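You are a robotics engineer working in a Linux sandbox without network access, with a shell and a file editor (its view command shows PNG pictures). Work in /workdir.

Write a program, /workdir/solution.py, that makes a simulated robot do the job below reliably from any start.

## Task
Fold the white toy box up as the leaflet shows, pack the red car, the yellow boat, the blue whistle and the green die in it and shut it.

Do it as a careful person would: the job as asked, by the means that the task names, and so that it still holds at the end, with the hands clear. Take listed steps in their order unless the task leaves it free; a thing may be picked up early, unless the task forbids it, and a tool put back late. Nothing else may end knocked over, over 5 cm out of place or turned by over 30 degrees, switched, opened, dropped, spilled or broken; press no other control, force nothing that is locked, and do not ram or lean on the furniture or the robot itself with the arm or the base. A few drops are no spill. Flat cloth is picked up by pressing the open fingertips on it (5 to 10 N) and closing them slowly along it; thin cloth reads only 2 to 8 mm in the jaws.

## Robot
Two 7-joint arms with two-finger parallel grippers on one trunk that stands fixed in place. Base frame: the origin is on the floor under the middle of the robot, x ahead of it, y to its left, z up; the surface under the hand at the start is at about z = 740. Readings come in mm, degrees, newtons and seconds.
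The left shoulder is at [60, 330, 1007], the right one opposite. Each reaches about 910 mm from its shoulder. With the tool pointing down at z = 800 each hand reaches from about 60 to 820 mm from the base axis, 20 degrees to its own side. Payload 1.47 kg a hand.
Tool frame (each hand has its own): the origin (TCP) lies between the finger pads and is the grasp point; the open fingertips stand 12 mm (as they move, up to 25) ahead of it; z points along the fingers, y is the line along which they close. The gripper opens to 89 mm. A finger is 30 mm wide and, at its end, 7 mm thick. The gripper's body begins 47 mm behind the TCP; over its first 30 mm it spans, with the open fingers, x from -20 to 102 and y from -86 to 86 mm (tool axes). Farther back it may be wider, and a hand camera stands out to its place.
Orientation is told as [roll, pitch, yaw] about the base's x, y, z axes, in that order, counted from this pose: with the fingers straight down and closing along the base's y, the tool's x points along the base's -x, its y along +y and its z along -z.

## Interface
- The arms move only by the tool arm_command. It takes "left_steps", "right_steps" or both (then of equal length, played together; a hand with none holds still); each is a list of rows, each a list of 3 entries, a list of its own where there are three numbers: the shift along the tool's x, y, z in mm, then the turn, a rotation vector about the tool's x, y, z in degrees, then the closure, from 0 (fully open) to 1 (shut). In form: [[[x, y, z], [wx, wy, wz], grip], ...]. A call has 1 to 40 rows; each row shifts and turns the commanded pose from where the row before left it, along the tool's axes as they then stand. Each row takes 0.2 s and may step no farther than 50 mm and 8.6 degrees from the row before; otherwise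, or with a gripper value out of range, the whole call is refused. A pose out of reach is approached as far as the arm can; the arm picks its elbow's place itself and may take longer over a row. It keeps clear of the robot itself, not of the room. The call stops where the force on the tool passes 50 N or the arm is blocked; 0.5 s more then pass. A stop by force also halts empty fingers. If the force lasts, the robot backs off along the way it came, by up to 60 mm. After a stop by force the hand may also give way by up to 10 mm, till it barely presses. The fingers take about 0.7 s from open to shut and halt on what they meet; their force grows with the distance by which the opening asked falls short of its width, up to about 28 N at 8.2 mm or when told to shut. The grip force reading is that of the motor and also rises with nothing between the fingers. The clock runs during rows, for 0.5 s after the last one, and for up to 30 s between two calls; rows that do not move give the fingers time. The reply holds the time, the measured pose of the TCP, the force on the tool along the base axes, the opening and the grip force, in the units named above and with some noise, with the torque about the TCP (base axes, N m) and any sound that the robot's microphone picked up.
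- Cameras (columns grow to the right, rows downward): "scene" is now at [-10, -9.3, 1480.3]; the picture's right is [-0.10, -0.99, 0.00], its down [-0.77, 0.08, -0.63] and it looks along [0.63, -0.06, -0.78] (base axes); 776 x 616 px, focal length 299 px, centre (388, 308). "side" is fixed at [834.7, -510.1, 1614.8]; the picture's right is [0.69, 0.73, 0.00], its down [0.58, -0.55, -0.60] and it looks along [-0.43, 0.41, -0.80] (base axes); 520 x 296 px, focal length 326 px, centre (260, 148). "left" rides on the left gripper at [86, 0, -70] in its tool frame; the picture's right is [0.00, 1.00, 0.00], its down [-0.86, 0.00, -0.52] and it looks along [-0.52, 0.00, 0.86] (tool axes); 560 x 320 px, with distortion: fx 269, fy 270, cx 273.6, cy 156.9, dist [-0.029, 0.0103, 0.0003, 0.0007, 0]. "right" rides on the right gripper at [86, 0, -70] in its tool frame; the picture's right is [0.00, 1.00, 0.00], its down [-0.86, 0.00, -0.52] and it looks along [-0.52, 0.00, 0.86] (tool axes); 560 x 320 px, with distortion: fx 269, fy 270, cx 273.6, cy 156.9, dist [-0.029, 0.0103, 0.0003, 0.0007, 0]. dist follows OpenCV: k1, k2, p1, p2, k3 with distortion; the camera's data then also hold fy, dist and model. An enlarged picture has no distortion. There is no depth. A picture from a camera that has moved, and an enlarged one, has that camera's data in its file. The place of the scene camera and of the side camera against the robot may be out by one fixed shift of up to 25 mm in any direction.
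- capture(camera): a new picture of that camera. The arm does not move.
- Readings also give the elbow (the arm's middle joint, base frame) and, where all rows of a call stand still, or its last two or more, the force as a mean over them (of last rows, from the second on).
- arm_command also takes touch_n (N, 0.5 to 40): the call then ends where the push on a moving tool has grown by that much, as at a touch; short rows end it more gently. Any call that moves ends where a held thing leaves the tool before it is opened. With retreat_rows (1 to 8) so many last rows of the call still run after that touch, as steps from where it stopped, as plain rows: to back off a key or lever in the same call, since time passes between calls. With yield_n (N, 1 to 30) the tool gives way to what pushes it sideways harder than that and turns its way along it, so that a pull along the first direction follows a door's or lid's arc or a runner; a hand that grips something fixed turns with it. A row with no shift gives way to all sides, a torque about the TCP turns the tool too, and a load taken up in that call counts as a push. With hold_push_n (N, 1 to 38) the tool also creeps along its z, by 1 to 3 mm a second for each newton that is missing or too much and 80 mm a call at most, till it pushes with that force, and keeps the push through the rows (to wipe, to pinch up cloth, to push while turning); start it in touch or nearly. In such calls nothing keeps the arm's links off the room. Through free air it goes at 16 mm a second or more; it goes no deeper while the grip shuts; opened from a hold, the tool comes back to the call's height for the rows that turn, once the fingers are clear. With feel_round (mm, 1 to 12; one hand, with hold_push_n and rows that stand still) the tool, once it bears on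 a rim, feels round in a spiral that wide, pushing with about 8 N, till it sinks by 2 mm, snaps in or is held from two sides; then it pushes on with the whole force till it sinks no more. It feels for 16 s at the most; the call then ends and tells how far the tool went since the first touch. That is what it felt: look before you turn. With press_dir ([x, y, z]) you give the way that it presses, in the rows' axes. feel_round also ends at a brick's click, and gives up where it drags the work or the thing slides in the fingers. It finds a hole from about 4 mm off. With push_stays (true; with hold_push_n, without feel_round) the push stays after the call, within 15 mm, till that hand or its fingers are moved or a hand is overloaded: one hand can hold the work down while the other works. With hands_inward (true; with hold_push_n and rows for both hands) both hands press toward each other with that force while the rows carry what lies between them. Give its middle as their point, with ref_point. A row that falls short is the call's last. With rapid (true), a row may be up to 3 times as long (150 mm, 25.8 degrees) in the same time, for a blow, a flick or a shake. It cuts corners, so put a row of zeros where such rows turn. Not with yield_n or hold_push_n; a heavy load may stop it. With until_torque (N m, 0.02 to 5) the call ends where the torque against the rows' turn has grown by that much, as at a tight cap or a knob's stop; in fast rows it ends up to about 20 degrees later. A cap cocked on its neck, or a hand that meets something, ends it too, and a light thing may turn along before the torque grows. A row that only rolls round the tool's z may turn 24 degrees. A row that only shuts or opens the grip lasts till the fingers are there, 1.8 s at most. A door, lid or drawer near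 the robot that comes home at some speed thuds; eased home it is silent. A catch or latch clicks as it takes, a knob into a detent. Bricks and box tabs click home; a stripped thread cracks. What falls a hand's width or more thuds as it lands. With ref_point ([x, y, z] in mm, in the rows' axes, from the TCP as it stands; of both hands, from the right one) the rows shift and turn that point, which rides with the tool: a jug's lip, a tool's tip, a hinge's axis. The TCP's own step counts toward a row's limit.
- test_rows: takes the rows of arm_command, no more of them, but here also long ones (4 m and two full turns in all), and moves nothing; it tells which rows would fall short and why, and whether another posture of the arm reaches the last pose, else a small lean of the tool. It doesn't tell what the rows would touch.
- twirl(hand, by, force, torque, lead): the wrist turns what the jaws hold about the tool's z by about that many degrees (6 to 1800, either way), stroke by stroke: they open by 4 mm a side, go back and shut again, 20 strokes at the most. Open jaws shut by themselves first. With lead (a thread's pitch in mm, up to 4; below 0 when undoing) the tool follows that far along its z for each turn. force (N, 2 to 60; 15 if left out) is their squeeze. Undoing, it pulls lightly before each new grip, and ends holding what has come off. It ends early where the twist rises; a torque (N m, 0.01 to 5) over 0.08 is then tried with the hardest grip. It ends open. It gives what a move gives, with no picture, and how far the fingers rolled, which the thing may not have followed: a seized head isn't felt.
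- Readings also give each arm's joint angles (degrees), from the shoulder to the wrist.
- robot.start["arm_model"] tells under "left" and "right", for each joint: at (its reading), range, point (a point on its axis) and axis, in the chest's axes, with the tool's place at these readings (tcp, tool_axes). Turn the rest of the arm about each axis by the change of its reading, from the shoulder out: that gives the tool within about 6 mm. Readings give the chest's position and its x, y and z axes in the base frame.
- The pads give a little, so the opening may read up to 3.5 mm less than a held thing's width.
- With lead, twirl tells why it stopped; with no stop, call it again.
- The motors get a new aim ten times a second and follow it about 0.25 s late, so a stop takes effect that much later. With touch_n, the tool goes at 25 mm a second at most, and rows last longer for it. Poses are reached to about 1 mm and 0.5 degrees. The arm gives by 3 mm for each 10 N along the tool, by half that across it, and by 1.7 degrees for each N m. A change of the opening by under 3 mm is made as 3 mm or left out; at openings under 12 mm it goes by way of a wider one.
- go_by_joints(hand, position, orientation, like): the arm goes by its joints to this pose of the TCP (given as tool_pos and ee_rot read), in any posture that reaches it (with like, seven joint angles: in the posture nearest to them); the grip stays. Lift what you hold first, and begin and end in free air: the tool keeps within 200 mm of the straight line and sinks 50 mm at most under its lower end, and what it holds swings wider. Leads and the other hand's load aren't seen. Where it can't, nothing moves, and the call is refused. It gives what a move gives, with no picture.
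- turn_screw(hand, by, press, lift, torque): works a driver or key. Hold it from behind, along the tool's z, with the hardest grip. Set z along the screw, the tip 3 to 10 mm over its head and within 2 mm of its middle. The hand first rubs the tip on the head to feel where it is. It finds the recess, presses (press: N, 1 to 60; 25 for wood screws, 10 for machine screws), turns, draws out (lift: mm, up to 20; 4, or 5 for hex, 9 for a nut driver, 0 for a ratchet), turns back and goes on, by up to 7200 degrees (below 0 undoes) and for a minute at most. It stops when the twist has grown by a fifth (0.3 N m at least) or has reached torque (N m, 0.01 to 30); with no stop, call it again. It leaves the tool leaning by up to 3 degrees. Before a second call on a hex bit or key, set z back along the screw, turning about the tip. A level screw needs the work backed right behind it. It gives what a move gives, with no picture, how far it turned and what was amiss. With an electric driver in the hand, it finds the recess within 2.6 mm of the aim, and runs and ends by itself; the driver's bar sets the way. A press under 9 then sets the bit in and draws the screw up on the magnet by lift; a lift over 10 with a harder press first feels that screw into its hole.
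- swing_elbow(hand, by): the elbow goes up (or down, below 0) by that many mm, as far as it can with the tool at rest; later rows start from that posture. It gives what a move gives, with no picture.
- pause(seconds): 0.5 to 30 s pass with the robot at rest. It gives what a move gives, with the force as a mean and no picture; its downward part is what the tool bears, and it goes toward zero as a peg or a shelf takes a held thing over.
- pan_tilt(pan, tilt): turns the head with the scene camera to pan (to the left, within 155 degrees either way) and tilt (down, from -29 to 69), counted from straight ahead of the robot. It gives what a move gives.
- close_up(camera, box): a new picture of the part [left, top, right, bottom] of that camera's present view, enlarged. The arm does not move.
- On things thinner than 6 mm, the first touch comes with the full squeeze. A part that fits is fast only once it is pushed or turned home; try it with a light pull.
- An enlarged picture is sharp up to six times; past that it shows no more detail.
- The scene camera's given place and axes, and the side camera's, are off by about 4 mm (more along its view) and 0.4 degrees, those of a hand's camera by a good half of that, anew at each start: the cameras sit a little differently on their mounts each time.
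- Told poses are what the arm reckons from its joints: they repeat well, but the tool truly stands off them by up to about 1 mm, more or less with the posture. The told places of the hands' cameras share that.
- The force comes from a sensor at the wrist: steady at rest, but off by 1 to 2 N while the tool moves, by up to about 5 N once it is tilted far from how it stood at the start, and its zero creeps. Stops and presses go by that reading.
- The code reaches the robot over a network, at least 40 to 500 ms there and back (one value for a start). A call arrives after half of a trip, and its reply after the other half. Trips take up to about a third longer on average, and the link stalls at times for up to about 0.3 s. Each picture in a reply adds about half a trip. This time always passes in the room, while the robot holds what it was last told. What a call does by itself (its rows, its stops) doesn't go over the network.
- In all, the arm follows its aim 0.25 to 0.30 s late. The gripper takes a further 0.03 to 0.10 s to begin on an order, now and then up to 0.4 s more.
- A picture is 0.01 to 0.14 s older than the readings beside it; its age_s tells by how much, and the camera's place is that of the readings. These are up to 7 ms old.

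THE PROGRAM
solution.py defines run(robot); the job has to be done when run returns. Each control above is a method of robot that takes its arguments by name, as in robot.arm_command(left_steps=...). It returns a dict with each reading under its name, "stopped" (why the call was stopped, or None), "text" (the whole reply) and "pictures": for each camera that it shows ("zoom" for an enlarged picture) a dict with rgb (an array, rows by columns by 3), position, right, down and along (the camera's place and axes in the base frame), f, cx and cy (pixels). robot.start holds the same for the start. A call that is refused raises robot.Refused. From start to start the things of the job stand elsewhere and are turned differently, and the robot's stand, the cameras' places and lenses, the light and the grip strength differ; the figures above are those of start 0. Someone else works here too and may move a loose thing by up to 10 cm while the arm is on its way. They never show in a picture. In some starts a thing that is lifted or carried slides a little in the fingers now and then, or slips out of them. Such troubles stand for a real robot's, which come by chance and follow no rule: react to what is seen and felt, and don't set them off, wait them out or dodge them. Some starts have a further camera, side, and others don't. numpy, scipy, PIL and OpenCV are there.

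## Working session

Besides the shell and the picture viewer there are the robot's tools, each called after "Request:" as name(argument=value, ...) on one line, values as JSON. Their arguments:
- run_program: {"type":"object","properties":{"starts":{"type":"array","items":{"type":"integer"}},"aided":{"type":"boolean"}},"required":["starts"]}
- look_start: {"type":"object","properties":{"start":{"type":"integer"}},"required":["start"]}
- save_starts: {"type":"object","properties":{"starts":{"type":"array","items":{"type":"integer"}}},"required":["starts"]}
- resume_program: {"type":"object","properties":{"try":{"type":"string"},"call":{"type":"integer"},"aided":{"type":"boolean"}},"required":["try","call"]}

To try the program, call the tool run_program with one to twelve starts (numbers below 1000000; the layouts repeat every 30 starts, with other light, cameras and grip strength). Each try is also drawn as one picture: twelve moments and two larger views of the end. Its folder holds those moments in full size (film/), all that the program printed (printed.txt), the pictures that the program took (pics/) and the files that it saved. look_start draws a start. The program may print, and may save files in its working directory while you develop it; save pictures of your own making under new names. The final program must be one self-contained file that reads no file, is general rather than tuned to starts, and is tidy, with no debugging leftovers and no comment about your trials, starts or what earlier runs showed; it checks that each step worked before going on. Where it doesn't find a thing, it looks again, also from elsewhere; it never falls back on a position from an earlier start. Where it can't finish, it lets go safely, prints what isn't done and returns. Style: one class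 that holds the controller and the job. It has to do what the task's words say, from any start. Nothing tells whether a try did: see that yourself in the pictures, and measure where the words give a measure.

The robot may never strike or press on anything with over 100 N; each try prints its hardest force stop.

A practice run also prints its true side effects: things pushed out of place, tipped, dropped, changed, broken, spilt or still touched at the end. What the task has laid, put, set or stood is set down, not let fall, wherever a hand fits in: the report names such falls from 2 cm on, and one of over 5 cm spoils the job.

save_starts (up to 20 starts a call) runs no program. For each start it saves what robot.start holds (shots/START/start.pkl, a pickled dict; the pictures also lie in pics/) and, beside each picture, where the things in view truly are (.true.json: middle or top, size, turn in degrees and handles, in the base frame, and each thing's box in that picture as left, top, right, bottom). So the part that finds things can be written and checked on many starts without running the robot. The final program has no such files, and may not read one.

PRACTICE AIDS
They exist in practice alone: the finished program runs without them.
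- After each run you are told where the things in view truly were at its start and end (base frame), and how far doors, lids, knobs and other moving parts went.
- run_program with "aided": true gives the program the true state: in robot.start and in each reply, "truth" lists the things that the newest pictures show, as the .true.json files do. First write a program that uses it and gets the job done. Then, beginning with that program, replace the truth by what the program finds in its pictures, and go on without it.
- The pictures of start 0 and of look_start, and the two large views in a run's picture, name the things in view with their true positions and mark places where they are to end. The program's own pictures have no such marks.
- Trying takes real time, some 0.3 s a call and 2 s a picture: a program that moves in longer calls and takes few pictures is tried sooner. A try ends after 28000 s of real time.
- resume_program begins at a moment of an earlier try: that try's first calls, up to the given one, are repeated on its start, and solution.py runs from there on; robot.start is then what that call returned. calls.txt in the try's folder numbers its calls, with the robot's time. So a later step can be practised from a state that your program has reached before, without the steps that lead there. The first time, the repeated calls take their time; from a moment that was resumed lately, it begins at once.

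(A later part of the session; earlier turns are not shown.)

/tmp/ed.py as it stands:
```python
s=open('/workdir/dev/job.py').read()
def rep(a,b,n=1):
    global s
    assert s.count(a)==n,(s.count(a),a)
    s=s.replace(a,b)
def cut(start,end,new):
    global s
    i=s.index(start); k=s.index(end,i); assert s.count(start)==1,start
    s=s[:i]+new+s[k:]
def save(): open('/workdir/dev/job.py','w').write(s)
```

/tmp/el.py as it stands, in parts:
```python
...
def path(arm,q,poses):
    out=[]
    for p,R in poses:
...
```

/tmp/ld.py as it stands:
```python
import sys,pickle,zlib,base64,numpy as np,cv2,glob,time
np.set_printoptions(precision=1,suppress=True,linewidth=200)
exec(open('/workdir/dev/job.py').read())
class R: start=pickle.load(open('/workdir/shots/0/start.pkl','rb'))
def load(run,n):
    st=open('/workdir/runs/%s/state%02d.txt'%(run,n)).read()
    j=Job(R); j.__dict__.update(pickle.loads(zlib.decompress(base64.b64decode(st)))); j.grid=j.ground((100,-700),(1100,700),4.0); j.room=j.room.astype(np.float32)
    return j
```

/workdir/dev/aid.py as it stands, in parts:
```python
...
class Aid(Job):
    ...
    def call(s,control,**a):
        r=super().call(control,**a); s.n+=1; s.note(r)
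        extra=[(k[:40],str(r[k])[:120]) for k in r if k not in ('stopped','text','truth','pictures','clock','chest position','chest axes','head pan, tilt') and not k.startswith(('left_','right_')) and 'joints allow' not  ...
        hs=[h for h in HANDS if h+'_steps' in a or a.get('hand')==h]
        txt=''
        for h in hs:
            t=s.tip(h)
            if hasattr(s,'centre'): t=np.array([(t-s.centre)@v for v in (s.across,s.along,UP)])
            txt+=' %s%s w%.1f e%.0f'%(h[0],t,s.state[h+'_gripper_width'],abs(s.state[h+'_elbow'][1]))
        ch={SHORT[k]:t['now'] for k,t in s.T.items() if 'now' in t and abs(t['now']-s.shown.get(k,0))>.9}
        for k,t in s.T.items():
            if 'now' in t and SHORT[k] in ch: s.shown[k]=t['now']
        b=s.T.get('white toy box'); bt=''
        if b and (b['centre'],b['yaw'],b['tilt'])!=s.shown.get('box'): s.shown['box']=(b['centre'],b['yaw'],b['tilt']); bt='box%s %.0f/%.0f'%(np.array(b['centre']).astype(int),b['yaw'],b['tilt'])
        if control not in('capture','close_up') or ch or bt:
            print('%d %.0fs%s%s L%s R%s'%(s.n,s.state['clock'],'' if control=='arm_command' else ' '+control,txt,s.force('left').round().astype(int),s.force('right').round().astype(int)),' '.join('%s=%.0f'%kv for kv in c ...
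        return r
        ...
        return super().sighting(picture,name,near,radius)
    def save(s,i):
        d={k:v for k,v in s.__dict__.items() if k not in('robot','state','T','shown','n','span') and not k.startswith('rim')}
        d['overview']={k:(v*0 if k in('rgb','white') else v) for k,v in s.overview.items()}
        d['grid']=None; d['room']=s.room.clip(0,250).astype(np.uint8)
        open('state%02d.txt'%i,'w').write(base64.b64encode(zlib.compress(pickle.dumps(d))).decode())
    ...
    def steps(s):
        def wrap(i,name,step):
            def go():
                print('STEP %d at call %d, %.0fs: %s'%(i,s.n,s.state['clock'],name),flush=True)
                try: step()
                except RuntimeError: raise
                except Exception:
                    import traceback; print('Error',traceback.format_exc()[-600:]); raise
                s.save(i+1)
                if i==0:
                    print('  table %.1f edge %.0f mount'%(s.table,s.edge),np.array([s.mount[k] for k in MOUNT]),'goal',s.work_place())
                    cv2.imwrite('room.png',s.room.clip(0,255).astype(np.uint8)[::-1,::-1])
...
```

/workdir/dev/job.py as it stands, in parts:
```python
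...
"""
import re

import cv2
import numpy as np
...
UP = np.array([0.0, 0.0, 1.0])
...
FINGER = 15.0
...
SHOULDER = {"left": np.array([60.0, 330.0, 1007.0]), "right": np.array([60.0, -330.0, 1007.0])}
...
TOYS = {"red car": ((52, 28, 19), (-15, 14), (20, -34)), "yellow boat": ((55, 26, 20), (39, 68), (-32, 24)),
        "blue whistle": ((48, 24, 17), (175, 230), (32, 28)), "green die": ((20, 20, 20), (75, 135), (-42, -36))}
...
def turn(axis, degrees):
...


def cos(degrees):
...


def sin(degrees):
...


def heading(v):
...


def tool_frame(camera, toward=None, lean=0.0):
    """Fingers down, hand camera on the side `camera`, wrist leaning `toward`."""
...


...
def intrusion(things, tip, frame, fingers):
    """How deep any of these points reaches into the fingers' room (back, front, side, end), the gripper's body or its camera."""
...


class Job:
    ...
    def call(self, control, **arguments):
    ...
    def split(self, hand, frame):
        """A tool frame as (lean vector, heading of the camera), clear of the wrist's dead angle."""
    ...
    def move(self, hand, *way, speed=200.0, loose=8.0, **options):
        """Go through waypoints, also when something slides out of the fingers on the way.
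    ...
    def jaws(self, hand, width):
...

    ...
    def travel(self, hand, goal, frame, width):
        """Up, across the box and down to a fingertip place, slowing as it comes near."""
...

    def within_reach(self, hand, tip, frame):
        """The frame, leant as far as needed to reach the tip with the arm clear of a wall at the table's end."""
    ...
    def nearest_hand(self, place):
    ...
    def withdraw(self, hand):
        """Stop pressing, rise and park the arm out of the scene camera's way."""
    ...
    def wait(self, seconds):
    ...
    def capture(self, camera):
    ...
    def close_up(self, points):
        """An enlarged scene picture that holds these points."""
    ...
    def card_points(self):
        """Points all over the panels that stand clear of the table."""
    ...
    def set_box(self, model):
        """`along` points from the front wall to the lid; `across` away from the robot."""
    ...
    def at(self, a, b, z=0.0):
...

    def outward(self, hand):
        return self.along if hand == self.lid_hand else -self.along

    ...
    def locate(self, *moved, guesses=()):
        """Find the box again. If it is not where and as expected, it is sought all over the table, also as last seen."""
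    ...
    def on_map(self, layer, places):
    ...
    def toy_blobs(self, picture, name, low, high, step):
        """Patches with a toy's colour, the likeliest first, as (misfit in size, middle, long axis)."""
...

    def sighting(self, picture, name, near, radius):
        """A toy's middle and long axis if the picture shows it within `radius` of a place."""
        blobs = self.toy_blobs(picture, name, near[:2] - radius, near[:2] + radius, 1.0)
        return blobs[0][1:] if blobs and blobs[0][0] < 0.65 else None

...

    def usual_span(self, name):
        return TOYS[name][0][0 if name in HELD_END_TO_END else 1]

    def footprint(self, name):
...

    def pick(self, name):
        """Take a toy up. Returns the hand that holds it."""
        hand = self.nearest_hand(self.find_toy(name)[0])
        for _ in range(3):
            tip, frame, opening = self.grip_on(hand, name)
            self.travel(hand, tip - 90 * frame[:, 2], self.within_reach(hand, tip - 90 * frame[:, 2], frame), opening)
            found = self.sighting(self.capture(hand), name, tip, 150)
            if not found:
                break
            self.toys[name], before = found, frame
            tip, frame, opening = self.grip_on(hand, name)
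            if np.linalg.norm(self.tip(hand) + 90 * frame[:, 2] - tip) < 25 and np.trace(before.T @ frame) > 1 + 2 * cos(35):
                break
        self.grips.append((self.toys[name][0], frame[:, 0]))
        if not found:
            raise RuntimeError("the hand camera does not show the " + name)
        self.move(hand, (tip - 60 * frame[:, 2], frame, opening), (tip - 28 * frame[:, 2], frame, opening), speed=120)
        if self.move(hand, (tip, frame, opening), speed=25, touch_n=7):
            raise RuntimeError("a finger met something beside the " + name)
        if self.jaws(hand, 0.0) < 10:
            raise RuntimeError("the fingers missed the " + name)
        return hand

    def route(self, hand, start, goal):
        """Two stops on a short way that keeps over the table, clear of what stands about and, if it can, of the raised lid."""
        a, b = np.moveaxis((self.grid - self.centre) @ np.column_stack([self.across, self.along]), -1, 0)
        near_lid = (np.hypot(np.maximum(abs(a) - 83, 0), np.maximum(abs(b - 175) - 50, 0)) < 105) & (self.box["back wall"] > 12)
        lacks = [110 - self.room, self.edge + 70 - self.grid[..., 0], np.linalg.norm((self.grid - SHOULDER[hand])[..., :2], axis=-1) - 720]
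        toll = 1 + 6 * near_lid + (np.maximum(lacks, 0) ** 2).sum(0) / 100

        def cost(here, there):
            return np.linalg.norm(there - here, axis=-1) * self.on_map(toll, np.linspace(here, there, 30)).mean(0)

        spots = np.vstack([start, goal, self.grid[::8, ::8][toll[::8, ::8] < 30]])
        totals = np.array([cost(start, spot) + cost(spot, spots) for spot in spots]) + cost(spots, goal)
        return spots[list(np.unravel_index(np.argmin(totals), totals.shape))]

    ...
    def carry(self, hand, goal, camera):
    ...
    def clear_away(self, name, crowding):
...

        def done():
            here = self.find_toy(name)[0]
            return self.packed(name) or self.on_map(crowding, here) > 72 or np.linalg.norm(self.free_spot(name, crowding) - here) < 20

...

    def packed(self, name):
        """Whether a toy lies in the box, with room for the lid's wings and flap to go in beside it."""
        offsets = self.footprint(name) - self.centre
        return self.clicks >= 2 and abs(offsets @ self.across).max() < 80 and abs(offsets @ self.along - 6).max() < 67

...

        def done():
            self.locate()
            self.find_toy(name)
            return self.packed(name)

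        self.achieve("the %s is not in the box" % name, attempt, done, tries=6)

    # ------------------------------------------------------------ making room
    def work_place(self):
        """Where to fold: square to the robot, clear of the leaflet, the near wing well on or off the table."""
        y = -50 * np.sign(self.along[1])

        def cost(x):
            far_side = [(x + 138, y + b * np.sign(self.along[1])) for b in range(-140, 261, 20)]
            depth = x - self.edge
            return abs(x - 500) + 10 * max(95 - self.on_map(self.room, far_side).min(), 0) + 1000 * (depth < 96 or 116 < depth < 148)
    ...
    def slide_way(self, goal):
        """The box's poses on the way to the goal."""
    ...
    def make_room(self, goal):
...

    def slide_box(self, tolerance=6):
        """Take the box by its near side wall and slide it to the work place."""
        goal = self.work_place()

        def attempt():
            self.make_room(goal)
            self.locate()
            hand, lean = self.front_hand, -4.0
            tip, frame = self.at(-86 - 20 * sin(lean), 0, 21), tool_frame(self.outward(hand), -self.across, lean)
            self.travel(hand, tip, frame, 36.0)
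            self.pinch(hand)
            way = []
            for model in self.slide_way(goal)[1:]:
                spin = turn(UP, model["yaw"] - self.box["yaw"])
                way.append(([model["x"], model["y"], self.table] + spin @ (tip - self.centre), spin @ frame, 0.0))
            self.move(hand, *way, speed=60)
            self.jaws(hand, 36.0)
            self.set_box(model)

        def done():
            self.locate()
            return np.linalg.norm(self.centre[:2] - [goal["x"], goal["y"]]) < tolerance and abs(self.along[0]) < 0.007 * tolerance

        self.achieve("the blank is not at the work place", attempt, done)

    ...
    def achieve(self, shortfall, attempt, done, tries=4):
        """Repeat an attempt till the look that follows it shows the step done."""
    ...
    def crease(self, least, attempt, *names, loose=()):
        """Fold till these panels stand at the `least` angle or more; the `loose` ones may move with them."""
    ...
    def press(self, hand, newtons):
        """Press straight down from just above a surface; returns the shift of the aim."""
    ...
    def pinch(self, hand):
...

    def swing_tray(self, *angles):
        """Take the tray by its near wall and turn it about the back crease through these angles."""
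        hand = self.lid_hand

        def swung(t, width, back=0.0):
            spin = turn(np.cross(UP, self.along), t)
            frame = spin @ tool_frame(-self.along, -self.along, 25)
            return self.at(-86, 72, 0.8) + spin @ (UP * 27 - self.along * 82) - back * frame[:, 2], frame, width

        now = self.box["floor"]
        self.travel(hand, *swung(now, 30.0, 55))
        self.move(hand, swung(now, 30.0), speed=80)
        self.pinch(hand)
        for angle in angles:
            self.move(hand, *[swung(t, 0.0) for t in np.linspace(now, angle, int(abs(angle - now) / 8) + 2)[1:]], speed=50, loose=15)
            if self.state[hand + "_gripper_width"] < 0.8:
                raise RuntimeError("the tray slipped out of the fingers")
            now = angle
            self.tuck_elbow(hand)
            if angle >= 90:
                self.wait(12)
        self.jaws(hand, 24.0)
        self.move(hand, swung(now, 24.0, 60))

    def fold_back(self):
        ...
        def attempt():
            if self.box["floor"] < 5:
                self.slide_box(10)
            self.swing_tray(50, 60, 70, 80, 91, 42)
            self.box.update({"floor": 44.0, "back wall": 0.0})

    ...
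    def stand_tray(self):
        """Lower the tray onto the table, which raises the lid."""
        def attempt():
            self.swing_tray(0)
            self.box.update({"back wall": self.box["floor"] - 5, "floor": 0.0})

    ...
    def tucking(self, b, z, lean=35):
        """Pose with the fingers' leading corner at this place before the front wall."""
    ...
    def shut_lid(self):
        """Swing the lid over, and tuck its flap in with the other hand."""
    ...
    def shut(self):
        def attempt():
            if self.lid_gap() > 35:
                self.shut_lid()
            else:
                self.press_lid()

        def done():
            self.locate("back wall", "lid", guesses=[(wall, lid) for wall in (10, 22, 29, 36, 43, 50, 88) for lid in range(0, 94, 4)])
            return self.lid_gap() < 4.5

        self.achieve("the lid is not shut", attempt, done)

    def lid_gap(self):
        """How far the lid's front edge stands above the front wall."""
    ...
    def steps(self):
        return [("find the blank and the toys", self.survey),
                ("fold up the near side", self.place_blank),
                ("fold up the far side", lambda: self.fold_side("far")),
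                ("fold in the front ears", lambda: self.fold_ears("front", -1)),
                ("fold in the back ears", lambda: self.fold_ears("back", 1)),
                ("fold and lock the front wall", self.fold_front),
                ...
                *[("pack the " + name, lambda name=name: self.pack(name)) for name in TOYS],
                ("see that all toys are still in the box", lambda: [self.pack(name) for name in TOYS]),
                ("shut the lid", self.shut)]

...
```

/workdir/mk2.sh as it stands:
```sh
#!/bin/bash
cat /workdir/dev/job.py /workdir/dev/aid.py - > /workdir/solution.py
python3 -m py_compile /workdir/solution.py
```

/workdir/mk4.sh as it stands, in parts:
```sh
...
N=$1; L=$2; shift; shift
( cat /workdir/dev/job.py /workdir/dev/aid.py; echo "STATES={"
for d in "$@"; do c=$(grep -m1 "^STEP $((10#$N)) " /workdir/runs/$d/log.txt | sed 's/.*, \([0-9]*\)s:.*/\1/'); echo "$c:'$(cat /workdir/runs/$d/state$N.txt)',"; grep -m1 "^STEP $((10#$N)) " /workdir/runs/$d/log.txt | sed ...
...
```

```bash
cd /workdir && cp dev/job.py dev/job_080.py && cat > /tmp/e1.py <<'E'
exec(open('/tmp/ed.py').read())
cut('    def sighting(self','    def usual_span','''    def sightings(self, picture, name, near, radius):
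        """What may be a toy within `radius` of a place."""
        return self.toy_blobs(picture, name, near[:2] - radius, near[:2] + radius, 1.0)

    def looks_for(self, name):
        """Sightings of a toy, picture by picture: enlarged scene pictures first, then the hand cameras'."""
        low, high = (self.edge - 10, -650), (1000, 650)
        blobs = [blob for blob in self.toy_blobs(self.capture("scene"), name, low, high, 2.0) if blob[0] < 2]
        among_things = cv2.blur(1.0 - self.toy_ground, (31, 31))
        for _, middle, _ in sorted(blobs, key=lambda blob: blob[0] + 3 * self.on_map(among_things, blob[1]))[:2]:
            picture = self.close_up(middle + 70 * np.array([[1, 1, 0], [1, -1, 0], [-1, 1, 0], [-1, -1, 0]]))
            yield self.sightings(picture, name, middle, 60)
        for y in sorted((-300, -100, 100, 300), key=lambda y: abs(y - self.toys.get(name, [self.centre])[0][1])):
            over = np.array([self.edge + 280, y, self.table + 260])
            hand = self.nearest_hand(over)
            self.travel(hand, over, self.within_reach(hand, over, tool_frame([1, 0], [-1, 0, 0], 15)), 0.0)
            picture = self.capture(hand)
            self.withdraw(hand)
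            yield self.sightings(picture, name, over, 300)

    def find_toy(self, name):
        """A toy's middle and long axis. If no picture shows all of it, a part that shows beside the box's card will do."""
        found = []
        for blobs in self.looks_for(name):
            found += [blob for blob in blobs if blob[0] < 0.65 or (blob[0] < 1.6 and self.by_the_box(blob[1]))]
            if blobs and blobs[0][0] < 0.65:
                break
        if not found:
            raise RuntimeError("the %s is not to be seen" % name)
        self.toys[name] = min(found, key=lambda blob: blob[0])[1:]
        return self.toys[name]

    def grip_on(self, hand, name):
        """The fingertip place, frame and opening that take a toy with the gripper clear of what is round it.

        Near a wall the jaws may close along the wall, off the toy's middle and less wide open.
        Grips that have been tried on it where it lies are shunned."""
        middle, axis = self.toys[name]
        tried = [camera for place, camera in self.grips if np.linalg.norm(place - middle) < 30]
        things = np.vstack([self.card_points()] + [self.footprint(other) + 15 * UP for other in self.toys if other != name])
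        grips = []
        for line, spin in product((axis, self.along), range(0, 360, 90)):
            camera = turn(UP, spin) @ line
            span = np.ptp(self.footprint(name) @ np.cross(UP, camera))
            dislike = 1.5 * abs(span - self.usual_span(name)) + 50 * abs(sin(2 * (heading(camera) - heading(axis))))
            dislike += 40 * sum(camera @ other > 0.7 for other in tried) + 0.05 * abs(heading(camera)) + 100 * (abs(heading(camera)) > 130)
            for toward, lean in [(0, 0), *product(range(0, 360, 45), (12, 24, 36))]:
                frame = self.within_reach(hand, middle + 60 * UP, tool_frame(camera, turn(UP, toward) @ axis, lean))
                frame = self.within_reach(hand, middle - 90 * frame[:, 2], frame)
                lift = FINGER * abs(frame[2, 0]) + (span / 2 + 10) * abs(frame[2, 1])
                tip = middle + (3 + lift) * UP + FINGER * frame[2, 0] * frame[:, 0] * [1, 1, 0]
                body = tip + np.array([[0, 45, -80], [0, -45, -80], [70, 0, -80], [0, 0, -200]]) @ frame.T
                cost = dislike + np.maximum(45 - self.on_map(self.room, body), 0).sum() + 2 * lift + 6 * span * abs(frame[2, 1])
                for aside, play in product((0, -7, 7, -13, 13), (12, 7)):
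                    depth = intrusion(things, tip + aside * camera, frame, (-20, 20, span / 2 + play + 12, 20))
                    grips.append((cost + 4 * depth + 12 * max(depth - 4, 0) + 2.5 * abs(aside) - 4 * play,
                                  tip + aside * camera, frame, span + 2.0 * play))
        return min(grips, key=lambda grip: grip[0])[1:]

''')
rep('import re\n','import re\nfrom itertools import product\n')
cut('    def pick(self','    def route(','''    def pick(self, name):
        """Take a toy up. Returns the hand that holds it."""
        hand = self.nearest_hand(self.find_toy(name)[0])
        tip, frame, opening = self.grip_on(hand, name)
        for _ in range(3):
            self.travel(hand, tip - 90 * frame[:, 2], self.within_reach(hand, tip - 90 * frame[:, 2], frame), opening)
            blobs, before = self.sightings(self.capture(hand), name, tip, 150), frame
            if blobs and blobs[0][0] < 0.65:
                self.toys[name] = blobs[0][1:]
                tip, frame, opening = self.grip_on(hand, name)
            if np.linalg.norm(self.tip(hand) + 90 * frame[:, 2] - tip) < 25 and np.trace(before.T @ frame) > 1 + 2 * cos(35):
                break
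        self.grips.append((self.toys[name][0], frame[:, 0]))
        self.move(hand, *[(tip - back * frame[:, 2], frame, opening) for back in (70, 45, 28)], speed=120)
        if self.move(hand, (tip, frame, opening), speed=25, touch_n=7) and self.tip(hand)[2] > tip[2] + 9:
            raise RuntimeError("a finger met something beside the " + name)
        if self.jaws(hand, 0.0) < 10:
            raise RuntimeError("the fingers missed the " + name)
        return hand

''')
rep('''        a, b = np.moveaxis((self.grid - self.centre) @ np.column_stack([self.across, self.along]), -1, 0)
''','''        a, b = self.on_box(self.grid)
''')
rep('''    def outward(self, hand):''','''    def on_box(self, places):
        """How far places lie across and along from the middle of the box's floor."""
        return (places - self.centre) @ self.across, (places - self.centre) @ self.along

    def outward(self, hand):''')
rep('return self.packed(name) or self.on_map','return self.in_tray(name) or self.on_map')
cut('    def packed(self','    # ------------------------------------------------------------ making room','''    def by_the_box(self, place):
        a, b = self.on_box(place)
        return abs(a) < 130 and -117 < b < 270

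    def in_tray(self, name):
        a, b = self.on_box(self.toys[name][0])
        return self.clicks >= 2 and abs(a) < 84 and -70 < b < 95

    def packed(self, name):
        """Whether a toy lies in the box, with room for the lid's wings and flap to go in beside it."""
        a, b = self.on_box(self.footprint(name))
        return abs(a).max() < 80 and abs(b - 6).max() < 67

    def stand_off(self, name):
        """Slide the box away from a toy that lies against it: a finger between the two would knock the box about."""
        if self.by_the_box(self.toys[name][0]) and not self.in_tray(name):
            a, b = self.on_box(self.toys[name][0])
            shifts = [(a + 145) * self.across, (a - 145) * self.across, (b + 132) * self.along, (b - 285) * self.along]
            x, y, _ = self.centre + min(shifts, key=np.linalg.norm)
            self.slide_to({"x": max(x, self.edge + 60), "y": y, "yaw": self.box["yaw"]})
            self.withdraw(self.front_hand)
            self.locate()

    def pack(self, name):
        """Set a toy down in the box. One that falls in is taken up and set in its own place."""
        fallen, tries_inside = False, 0

        def attempt():
            nonlocal fallen, tries_inside
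            fallen, tries_inside = False, tries_inside + self.in_tray(name)
            # A toy that falls on the lid can weigh it down, which tips the tray up.
            if self.box["floor"] > 12:
                self.make_room(self.box)
                self.stand_tray()
            self.slide_box(70)
            self.stand_off(name)
            hand = self.pick(name)
            # Turning the camera toward the arm's own side draws the elbow in; the other way would swing it out.
            side = np.sign(SHOULDER[hand][1])
            camera = [0, side if side * self.split(hand, self.aim[hand][1])[3] > -45 else -side]
            if abs(self.state[hand + "_gripper_width"] - self.usual_span(name)) > 14:
                camera = [1, 0]
            fallen = True
            self.carry(hand, self.at(*TOYS[name][2], 1.6), camera)
            fallen = False

        def done():
            fold = self.box["floor"] + self.box["back wall"]
            self.locate("floor", "back wall", guesses=[(0, fold), (fold, 0), (0, fold / 2)])
            self.find_toy(name)
            return self.box["floor"] <= 12 and (self.in_tray(name) if tries_inside >= 3 else self.packed(name) and not fallen)

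        self.achieve("the %s is not in the box" % name, attempt, done, tries=7)

    def check_packing(self):
        self.slide_box(25)
        for name in TOYS:
            self.pack(name)

''')
cut('    def slide_box(self','        def done():\n            self.locate()\n            return np.linalg.norm(self.centre[:2]','''    def slide_to(self, goal):
        """Take the box by its near side wall and slide it."""
        hand, lean = self.front_hand, -4.0
        tip, frame = self.at(-86 - 20 * sin(lean), 0, 21), tool_frame(self.outward(hand), -self.across, lean)
        self.travel(hand, tip, frame, 36.0)
        self.pinch(hand)
        way = []
        for model in self.slide_way(goal)[1:]:
            spin = turn(UP, model["yaw"] - self.box["yaw"])
            way.append(([model["x"], model["y"], self.table] + spin @ (tip - self.centre), spin @ frame, 0.0))
        self.move(hand, *way, speed=60)
        self.jaws(hand, 36.0)
        self.set_box(model)

    def slide_box(self, tolerance=6):
        """Bring the box to the work place."""
        goal = self.work_place()

        def attempt():
            self.make_room(goal)
            self.locate()
            self.slide_to(goal)

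''')
rep('lambda: [self.pack(name) for name in TOYS]),','self.check_packing),')
cut('    def swing_tray(self','        for angle in angles:\n            self.move(hand, *[swung','''    def swing(self, part, *angles):
        """Take the "floor" by its near wall, or the "back wall" by the near wing, and turn it about the back crease."""
        hand = self.lid_hand
        away, a, radius = (-self.along, -86, 82) if part == "floor" else (self.along, -82.5, 135)

        def swung(t, width, back=0.0):
            spin = turn(np.cross(away, UP), t)
            frame = spin @ tool_frame(away, away, 25)
            return self.at(a, 72, 0.8) + spin @ (UP * 27 + away * radius) - back * frame[:, 2], frame, width

        now = self.box[part]
        self.travel(hand, *swung(now, 30.0, 55))
        self.move(hand, swung(now, 30.0), speed=80)
        self.pinch(hand)
''')
rep('"the tray slipped out of the fingers"','"the card slipped out of the fingers"')
rep('self.swing_tray(50, 60, 70, 80, 91, 42)','self.swing("floor", 50, 60, 70, 80, 91, 42)')
rep('self.swing_tray(0)','self.swing("floor", 0)')
rep('''            if self.lid_gap() > 35:
                self.shut_lid()''','''            if self.box["back wall"] + self.box["lid"] < 26:
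                self.swing("back wall", 40, 60, 75, 90, 38)
            elif self.lid_gap() > 35:
                self.shut_lid()''')
rep('for wall in (10, 22, 29, 36, 43, 50, 88)','for wall in (2, 12, 22, 29, 36, 43, 50, 88)')
rep('self.achieve("the lid is not shut", attempt, done)','self.achieve("the lid is not shut", attempt, done, tries=5)')
save()
a=open('/workdir/dev/aid.py').read()
i=a.index('    def sighting('); k=a.index('    def save(')
a=a[:i]+'''    def sightings(s,picture,name,near,radius):
        bl=super().sightings(picture,name,near,radius); t=s.T.get(name)
        if bl: print('  TOY %d %s %s misfit %s'%(s.n,picture['camera'],name,' '.join('%.2f'%b[0] for b in bl[:2])),np.array(s.on_box(bl[0][1])),'' if not t else 'err%s'%np.r_[bl[0][1][:2]-t['centre'][:2],(heading(bl[0][2])-t['yaw']+90)%180-90])
        else: print('  TOY none',name)
        return bl
'''+a[k:]
a=a.replace("        r=super().call(control,**a); s.n+=1","        if s.n>=getattr(s,'cap',9999): raise KeyboardInterrupt\n        r=super().call(control,**a); s.n+=1").replace("        except Exception:\n            print(traceback.format_exc()[-700:])","        except KeyboardInterrupt: print('Error: cap')\n        except Exception:\n            print(traceback.format_exc()[-700:])")
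open('/workdir/dev/aid.py','w').write(a)
E
python3 /tmp/e1.py && cat > /tmp/g2.py <<'E'
exec(open('/tmp/ld.py').read())
np.set_printoptions(precision=2)
def show(j,name,ab,ang,label=''):
    j.grips=[]
    j.toys[name]=(j.at(*ab),cos(ang)*j.across+sin(ang)*j.along)
    hand=j.nearest_hand(j.toys[name][0]); t=time.time()
    tip,f,w=j.grip_on(hand,name); B=np.array([j.across,j.along,UP])
    print(name[:6],ab,ang,'tip',(B@(tip-j.centre)).round(),'x',B@f[:,0],'z',B@f[:,2],'w %.0f'%w,'depth %.1f'%intrusion(j.card_points(),tip,f,(-20,20,w/2+12,20)),'%.1fs'%(time.time()-t))
j=load('082_start50',11); keep=dict(j.toys)
for c in [('blue whistle',(-40,-100),53),('red car',(17,-50),10),('red car',(15,-45),40),('green die',(-50,-55),0),('green die',(-70,-55),30),('yellow boat',(67,42),95),('blue whistle',(9,81),100),('blue whistle',(8,55),60),('red car',(40,82),0),('green die',(145,112),20),('yellow boat',(145,60),40)]:
    j.toys=dict(keep); show(j,*c)
E
python3 /tmp/g2.py
```

```text
blue w (-40, -100) 53 tip [ -44. -106.    3.] x [0.6 0.8 0. ] z [ 0.  0. -1.] w 48 depth 1.5 0.4s
red ca (17, -50) 10 tip [ 15. -37.   3.] x [ 0.17 -0.98  0.  ] z [ 0.  0. -1.] w 76 depth 1.1 0.4s
red ca (15, -45) 40 tip [ 15. -45.   3.] x [ 0. -1.  0.] z [ 0.  0. -1.] w 82 depth 1.1 0.4s
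green  (-50, -55) 0 tip [-50. -48.   3.] x [ 0. -1.  0.] z [ 0.  0. -1.] w 44 depth 2.7 0.5s
green  (-70, -55) 30 tip [-67. -53.   6.] x [ 0.85  0.49 -0.21] z [-0.18 -0.1  -0.98] w 34 depth 12.6 0.6s
yellow (67, 42) 95 tip [67. 42.  3.] x [ 0.09 -1.    0.  ] z [ 0.  0. -1.] w 40 depth 13.4 0.7s
blue w (9, 81) 100 tip [10. 74.  3.] x [ 0.17 -0.98  0.  ] z [ 0.  0. -1.] w 38 depth 12.3 0.6s
blue w (8, 55) 60 tip [ 8. 55.  3.] x [-0.5  -0.87  0.  ] z [ 0.  0. -1.] w 48 depth 2.4 0.5s
red ca (40, 82) 0 tip [40. 79.  6.] x [ 0.   -0.98  0.21] z [ 0.   -0.21 -0.98] w 76 depth 14.8 0.5s
green  (145, 112) 20 tip [143. 111.   6.] x [ 0.93  0.33 -0.16] z [-0.13 -0.1  -0.99] w 44 depth 0.2 0.4s
yellow (145, 60) 40 tip [147.  61.   6.] x [0.74 0.66 0.14] z [ 0.06  0.14 -0.99] w 50 depth 1.7 0.6s
```

```bash
cd /workdir && cat > /tmp/e2.py <<'E'
exec(open('/tmp/ed.py').read())
rep('''        things = np.vstack([self.card_points()] + [self.footprint(other) + 15 * UP for other in self.toys if other != name])
        grips = []''','''        things = np.vstack([self.card_points()] + [self.footprint(other) + 15 * UP for other in self.toys if other != name])
        foot, normal, grips = middle, UP, []
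        if self.in_tray(name) and (past := self.on_box(middle)[1] - 72) > 5:
            # It lies on the slope of the back wall.
            slope = turn(np.cross(self.along, UP), self.box["back wall"])
            foot, normal = middle - past * self.along + (past + 7) * slope @ self.along, slope @ UP''')
rep('''                lift = FINGER * abs(frame[2, 0]) + (span / 2 + 10) * abs(frame[2, 1])
                tip = middle + (3 + lift) * UP + FINGER * frame[2, 0] * frame[:, 0] * [1, 1, 0]
''','''                pitch, roll, _ = normal @ frame
                lift = FINGER * abs(pitch) + (span / 2 + 10) * abs(roll)
                tip = foot + (3 + lift) * normal + FINGER * pitch * (frame[:, 0] - pitch * normal)
''')
rep('2 * lift + 6 * span * abs(frame[2, 1])','2 * lift + 6 * span * abs(roll)')
rep('''(-20, 20, span / 2 + play + 12, 20))''','''(-20, 20, span / 2 + play + 12, 20 * (normal is UP)))''')
rep('''                                  tip + aside * camera, frame, span + 2.0 * play))
        return min(grips, key=lambda grip: grip[0])[1:]
''','''                                  depth, tip + aside * camera, frame, span + 2.0 * play))
        _, depth, *grip = min(grips, key=lambda grip: grip[0])
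        if depth > 10 and self.in_tray(name):
            raise RuntimeError("there is no room for the fingers beside the " + name)
        return grip
''')
rep('''        """Take the "floor" by its near wall, or the "back wall" by the near wing, and turn it about the back crease."""
        hand = self.lid_hand
        away, a, radius = (-self.along, -86, 82) if part == "floor" else (self.along, -82.5, 135)
''','''        """Take the "floor" by its near wall, or the "back wall" by the near wing, and turn it about the back crease."""
        hand, a, radius, lean = (self.lid_hand, -86, 82, 25) if part == "floor" else (self.front_hand, -82.5, 125, 12)
        away = -self.outward(hand)
''')
rep('tool_frame(away, away, 25)','tool_frame(away, away, lean)')
save()
E
python3 /tmp/e2.py; sed -i "s/    tip,f,w=j.grip_on(hand,name); B/    try: tip,f,w=j.grip_on(hand,name)\n    except RuntimeError as e: return print(name,ab,e)\n    B/; s/^j=load('082_start50',11);/j=load('082_start50',11); j.box['back wall']=35.;/" /tmp/g2.py; python3 /tmp/g2.py | tail -8
cat > /tmp/g3.py <<'E'
# old against new grips on the toys of the saved runs
exec(open('/tmp/ld.py').read())
old={}; exec(open('/workdir/dev/job_080.py').read(),old)
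import os
n=d=0
for run in sorted(glob.glob('/workdir/runs/079_*')+glob.glob('/workdir/runs/082_*')):
  for st in (1,11):
    if not os.path.exists(run+'/state%02d.txt'%st): continue
    j=load(os.path.basename(run),st); j.grips=[]
    o=old['Job'](R); o.__dict__.update(j.__dict__)
    for name in TOYS:
        h=j.nearest_hand(j.toys[name][0]); a=j.grip_on(h,name); b=o.grip_on(h,name); n+=1
        ang=np.degrees(np.linalg.norm(Rotation.from_matrix(a[1].T@b[1]).as_rotvec()))
        if np.linalg.norm(a[0]-b[0])>1 or ang>1 or abs(a[2]-b[2])>1: d+=1; print(run[-11:],st,name,a[0]-b[0],'%.0f deg'%ang,'w %.0f/%.0f'%(a[2],b[2]),np.array(j.on_box(j.toys[name][0])))
print(d,'of',n)
E
python3 /tmp/g3.py | tail -22
```

```text
green  (-50, -55) 0 tip [-50. -48.   3.] x [ 0. -1.  0.] z [ 0.  0. -1.] w 44 depth 2.7 0.7s
green die (-70, -55) there is no room for the fingers beside the green die
yellow boat (67, 42) there is no room for the fingers beside the yellow boat
blue w (9, 81) 100 tip [ 8. 84. 16.] x [ 0.16 -0.98  0.15] z [ 0.17 -0.12 -0.98] w 48 depth 16.0 0.6s
blue w (8, 55) 60 tip [ 8. 55.  3.] x [-0.5  -0.87  0.  ] z [ 0.  0. -1.] w 48 depth 2.4 0.6s
red ca (40, 82) 0 tip [40. 86. 15.] x [ 0. -1.  0.] z [ 0.  0. -1.] w 76 depth 17.2 0.6s
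green  (145, 112) 20 tip [143. 111.   6.] x [ 0.93  0.33 -0.16] z [-0.13 -0.1  -0.99] w 44 depth 0.0 0.7s
yellow (145, 60) 40 tip [147.  62.   8.] x [0.71 0.67 0.21] z [ 0.1   0.19 -0.98] w 50 depth 1.9 0.8s
0 of 192
```

```bash
cd /workdir && sed -i 's/span \/ 2 + play + 12, 20 \* (normal is UP)))/span \/ 2 + play + 12, 4))/' dev/job.py && python3 /tmp/g3.py | tail -8; python3 - <<'E'
b=open('/workdir/dev/inj.txt').read()
i=b.index('    j.play()')
b=b[:i]+'''    j.cap=860
    j.play(0,15)
    if rng.random()<0.4:
        print('LETGO lid pressed down')
        j.travel(j.front_hand,*j.tucking(-64,61,20)); j.pressed[j.front_hand]=j.press(j.front_hand,15)
        j.travel(j.lid_hand,j.at(0,190,115),tool_frame(j.across,j.along,20),0.0)
        j.move(j.lid_hand,(j.at(0,200,9),j.aim[j.lid_hand][1],0.0),speed=50,loose=20); j.wait(8)
        j.withdraw(j.lid_hand); j.withdraw(j.front_hand)
        j.box['back wall']=8.
    j.play(16,16)
'''
open('/workdir/dev/inj.txt','w').write(b)
E
./mk2.sh < dev/inj.txt; python3 -m pyflakes dev/job.py 2>/dev/null | head
```

```text
0 of 192
```

Request:
run_program(starts=[103,59,57,56,50,52,58,94,107,99,105,96], aided=true)

```text
start 103: the program ran to its end; ended at 1190 s after 613 calls; force stops 1, the hardest at 50 N; side effects: none; picture: runs/083_start103/film.png
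truly, at the start (base frame, mm): white toy box middle [416.0, -34.0, 741.0], turned -160.0 degrees; red car middle [420.0, 374.0, 749.0], turned -160.0 degrees; white toy box inside top [416.0, -35.0, 742.0], turned -160.0 degrees; yellow boat middle [664.0, -239.0, 750.0], turned -44.0 degrees; blue whistle middle [324.0, -376.0, 748.0], turned -75.0 degrees; green die middle [499.0, 242.0, 750.0], turned -19.0 degrees; white toy box right lid wing middle [387.0, -254.0, 741.0], turned to 0.0 degrees (shut 90.0, open 0.0); white toy box lid middle [482.0, -215.0, 741.0], turned to 0.0 degrees (shut 90.0, open 0.0); white toy box right back ear middle [345.0, -164.0, 741.0], turned to 0.0 degrees (shut 90.0, open 0.0); white toy box back wall middle [450.0, -127.0, 741.0], turned to -0.0 degrees (shut 90.0, open 0.0); white toy box lid flap middle [513.0, -300.0, 741.0], turned to 0.0 degrees (shut 90.0, open 0.0); white toy box left lid wing middle [580.0, -183.0, 741.0], turned to 0.0 degrees (shut 90.0, open 0.0); white toy box right side middle [311.0, -73.0, 741.0], turned to -0.0 degrees (shut 90.0, open 0.0); white toy box left back ear middle [554.0, -88.0, 741.0], turned to 0.0 degrees (shut 90.0, open 0.0); white toy box left front ear middle [487.0, 97.0, 741.0], turned to -0.0 degrees (shut 90.0, open 0.0); white toy box inner wall middle [363.0, 111.0, 741.0], turned to -0.0 degrees (shut 90.0, open 0.0)
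truly, at the end (base frame, mm): white toy box middle [389.0, 58.0, 741.0], turned -176.0 degrees; red car middle [406.0, 94.0, 751.0], turned -175.0 degrees; white toy box inside top [389.0, 57.0, 742.0], turned -176.0 degrees; yellow boat middle [374.0, 26.0, 752.0], turned 80.0 degrees; blue whistle middle [422.0, 34.0, 750.0], turned -103.0 degrees; green die middle [345.0, 98.0, 752.0], turned 91.0 degrees; white toy box wall top middle [383.0, 128.0, 793.0], turned to 87.7 degrees (shut 90.0, open 0.0); white toy box front wall middle [383.0, 131.0, 767.0], turned to 89.5 degrees (shut 90.0, open 0.0); white toy box left front ear middle [440.0, 133.0, 767.0], turned to 89.6 degrees (shut 90.0, open 0.0); white toy box lid flap middle [384.0, 122.0, 771.0], turned to 87.5 degrees (shut 90.0, open 0.0); white toy box inner wall middle [384.0, 125.0, 768.0], turned to 91.5 degrees (shut 90.0, open 0.0); white toy box right front ear middle [327.0, 124.0, 767.0], turned to 89.6 degrees (shut 90.0, open 0.0); white axle pin middle [401.0, -540.0, 759.0], turned 180.0 degrees; white axle pin middle [353.0, -540.0, 759.0], turned 0.0 degrees; white axle pin middle [449.0, -540.0, 759.0], turned 180.0 degrees; white toy box lid middle [389.0, 53.0, 793.0], turned to 92.3 degrees (shut 90.0, open 0.0)
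truly, parts that move: white toy box right lid wing turns from 90 (shut) to 0 (open) degrees: 0 at the start, 0 to 154.1 on the way, 89.9 at the end; white toy box lid turns from 90 (shut) to 0 (open) degrees: 0 at the start, -1.2 to 92.6 on the way, 92.3 at the end; white toy box right back ear turns from 90 (shut) to 0 (open) degrees: 0 at the start, -27.7 to 151.8 on the way, 89.5 at the end; white toy box back wall turns from 90 (shut) to 0 (open) degrees: -0 at the start, -1 to 90.5 on the way, 87.7 at the end; white toy box lid flap turns from 90 (shut) to 0 (open) degrees: 0 at the start, 0 to 136.9 on the way, 87.5 at the end; white toy box left lid wing turns from 90 (shut) to 0 (open) degrees: 0 at the start, 0 to 153.7 on the way, 90.6 at the end; white toy box right side turns from 90 (shut) to 0 (open) degrees: -0 at the start, -0 to 150.1 on the way, 89.6 at the end; white toy box left back ear turns from 90 (shut) to 0 (open) degrees: 0 at the start, -19.4 to 153.6 on the way, 89.5 at the end
The box is folded, packed and shut.
ANGLES Rs=89.6 Ls=89.4 fw=89.5 top=87.7 in=91.5 bw=87.7 lid=92.3 flap=87.5 Lw=90.6 Rw=89.9 Lfe=89.6 Rfe=89.6 Lbe=89.5 Rbe=89.5

start 59: the program ran to its end; ended at 1231 s after 678 calls; force stops 0; side effects: toy die was dropped, not set down; green die was let fall 17 cm into its place; picture: runs/083_start59/film.png
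truly, at the start (base frame, mm): white toy box middle [649.0, 136.0, 741.0], turned -8.0 degrees; red car middle [787.0, 464.0, 749.0], turned 5.0 degrees; white toy box inside top [649.0, 137.0, 742.0], turned -8.0 degrees; yellow boat middle [525.0, -97.0, 750.0], turned 0.0 degrees; blue whistle middle [630.0, -98.0, 748.0], turned -130.0 degrees; green die middle [650.0, 569.0, 750.0], turned -118.0 degrees; white toy box left lid wing middle [573.0, 344.0, 741.0], turned to 0.0 degrees (shut 90.0, open 0.0); white toy box left back ear middle [551.0, 247.0, 741.0], turned to 0.0 degrees (shut 90.0, open 0.0); white toy box lid middle [674.0, 327.0, 741.0], turned to 0.0 degrees (shut 90.0, open 0.0); white toy box lid flap middle [686.0, 416.0, 741.0], turned to 0.0 degrees (shut 90.0, open 0.0); white toy box back wall middle [661.0, 233.0, 741.0], turned to -0.0 degrees (shut 90.0, open 0.0); white toy box left side middle [537.0, 150.0, 741.0], turned to -0.0 degrees (shut 90.0, open 0.0); white toy box left front ear middle [525.0, 52.0, 741.0], turned to -0.0 degrees (shut 90.0, open 0.0); white toy box right lid wing middle [776.0, 317.0, 741.0], turned to 0.0 degrees (shut 90.0, open 0.0); white toy box inner wall middle [628.0, -18.0, 741.0], turned to -0.0 degrees (shut 90.0, open 0.0); white toy box right back ear middle [772.0, 218.0, 741.0], turned to 0.0 degrees (shut 90.0, open 0.0)
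truly, at the end (base frame, mm): white toy box middle [567.0, -60.0, 741.0], turned 0.0 degrees; red car middle [585.0, -90.0, 751.0], turned 1.0 degrees; white toy box inside top [567.0, -59.0, 742.0], turned 0.0 degrees; yellow boat middle [532.0, -41.0, 752.0], turned -92.0 degrees; blue whistle middle [598.0, -32.0, 749.0], turned -89.0 degrees; green die middle [561.0, -14.0, 752.0], turned 52.0 degrees; white toy box left front ear middle [511.0, -130.0, 766.0], turned to 89.6 degrees (shut 90.0, open 0.0); white toy box wall top middle [567.0, -130.0, 793.0], turned to 88.6 degrees (shut 90.0, open 0.0); yellow felt plug middle [522.0, -495.0, 753.0], turned -90.0 degrees; white toy box front wall middle [567.0, -133.0, 767.0], turned to 89.5 degrees (shut 90.0, open 0.0); white axle pin middle [603.0, -440.0, 759.0], turned 0.0 degrees; white toy box lid flap middle [567.0, -124.0, 772.0], turned to 87.9 degrees (shut 90.0, open 0.0); white toy box inner wall middle [567.0, -128.0, 768.0], turned to 90.6 degrees (shut 90.0, open 0.0); white toy box left lid wing middle [484.0, -59.0, 773.0], turned to 89.7 degrees (shut 90.0, open 0.0); white toy box left side middle [481.0, -61.0, 767.0], turned to 91.4 degrees (shut 90.0, open 0.0); ball bearing middle [584.0, -510.0, 758.0], turned 0.0 degrees
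truly, parts that move: white toy box left lid wing turns from 90 (shut) to 0 (open) degrees: 0 at the start, -0.3 to 152.4 on the way, 89.7 at the end; white toy box left back ear turns from 90 (shut) to 0 (open) degrees: 0 at the start, -22.9 to 153.7 on the way, 89.9 at the end; white toy box lid turns from 90 (shut) to 0 (open) degrees: 0 at the start, -1.9 to 92.2 on the way, 91.9 at the end; white toy box lid flap turns from 90 (shut) to 0 (open) degrees: 0 at the start, 0 to 136.1 on the way, 87.9 at the end; white toy box back wall turns from 90 (shut) to 0 (open) degrees: -0 at the start, -1.1 to 90.5 on the way, 87.7 at the end; white toy box left side turns from 90 (shut) to 0 (open) degrees: -0 at the start, -0 to 147.3 on the way, 91.4 at the end; white toy box left front ear turns from 90 (shut) to 0 (open) degrees: -0 at the start, -22.9 to 152.9 on the way, 89.6 at the end; white toy box right lid wing turns from 90 (shut) to 0 (open) degrees: 0 at the start, 0 to 154.8 on the way, 91.7 at the end
The box is folded, packed and shut.
ANGLES Rs=89.4 Ls=91.4 fw=89.5 top=88.6 in=90.6 bw=87.7 lid=91.9 flap=87.9 Lw=89.7 Rw=91.7 Lfe=89.6 Rfe=89.6 Lbe=89.9 Rbe=89.5

start 57: the program ran to its end; ended at 1074 s after 678 calls; force stops 0; side effects: toy car was dropped, not set down; red car was let fall 5 cm into its place; picture: runs/083_start57/film.png
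truly, at the start (base frame, mm): white toy box middle [448.0, -2.0, 741.0], turned 174.0 degrees; red car middle [491.0, 279.0, 749.0], turned -136.0 degrees; white toy box inside top [448.0, -4.0, 742.0], turned 174.0 degrees; yellow boat middle [426.0, -280.0, 752.0], turned -92.0 degrees; blue whistle middle [544.0, -370.0, 748.0], turned 147.0 degrees; green die middle [624.0, 361.0, 750.0], turned 69.0 degrees; white toy box left front ear middle [570.0, 84.0, 741.0], turned to -0.0 degrees (shut 90.0, open 0.0); white toy box inner wall middle [464.0, 151.0, 741.0], turned to -0.0 degrees (shut 90.0, open 0.0); white toy box wall top middle [462.0, 123.0, 741.0], turned to -0.0 degrees (shut 90.0, open 0.0); white toy box front wall middle [459.0, 95.0, 741.0], turned to -0.0 degrees (shut 90.0, open 0.0); white toy box lid middle [428.0, -194.0, 741.0], turned to -0.0 degrees (shut 90.0, open 0.0); white toy box lid flap middle [419.0, -284.0, 741.0], turned to -0.0 degrees (shut 90.0, open 0.0); white toy box right lid wing middle [326.0, -187.0, 741.0], turned to 0.0 degrees (shut 90.0, open 0.0); white toy box back wall middle [438.0, -100.0, 741.0], turned to -0.0 degrees (shut 90.0, open 0.0); white toy box left side middle [560.0, -14.0, 741.0], turned to -0.0 degrees (shut 90.0, open 0.0); white toy box left lid wing middle [530.0, -208.0, 741.0], turned to 0.0 degrees (shut 90.0, open 0.0)
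truly, at the end (base frame, mm): white toy box middle [474.0, 56.0, 741.0], turned 180.0 degrees; red car middle [541.0, 89.0, 752.0], turned 86.0 degrees; white toy box inside top [474.0, 55.0, 742.0], turned 180.0 degrees; yellow boat middle [442.0, 37.0, 750.0], turned 89.0 degrees; blue whistle middle [509.0, 30.0, 750.0], turned 84.0 degrees; green die middle [435.0, 93.0, 752.0], turned 176.0 degrees; white toy box wall top middle [475.0, 126.0, 793.0], turned to 89.5 degrees (shut 90.0, open 0.0); white toy box right front ear middle [419.0, 126.0, 766.0], turned to 89.6 degrees (shut 90.0, open 0.0); white toy box front wall middle [475.0, 128.0, 767.0], turned to 89.5 degrees (shut 90.0, open 0.0); white toy box lid flap middle [475.0, 120.0, 772.0], turned to 87.9 degrees (shut 90.0, open 0.0); white toy box inner wall middle [475.0, 123.0, 767.0], turned to 89.7 degrees (shut 90.0, open 0.0); white toy box left front ear middle [532.0, 125.0, 767.0], turned to 89.6 degrees (shut 90.0, open 0.0); white axle pin middle [453.0, -540.0, 759.0], turned 0.0 degrees; white axle pin middle [501.0, -540.0, 759.0], turned 180.0 degrees; white toy box lid middle [474.0, 50.0, 793.0], turned to 91.9 degrees (shut 90.0, open 0.0); white toy box right lid wing middle [392.0, 55.0, 773.0], turned to 92.0 degrees (shut 90.0, open 0.0)
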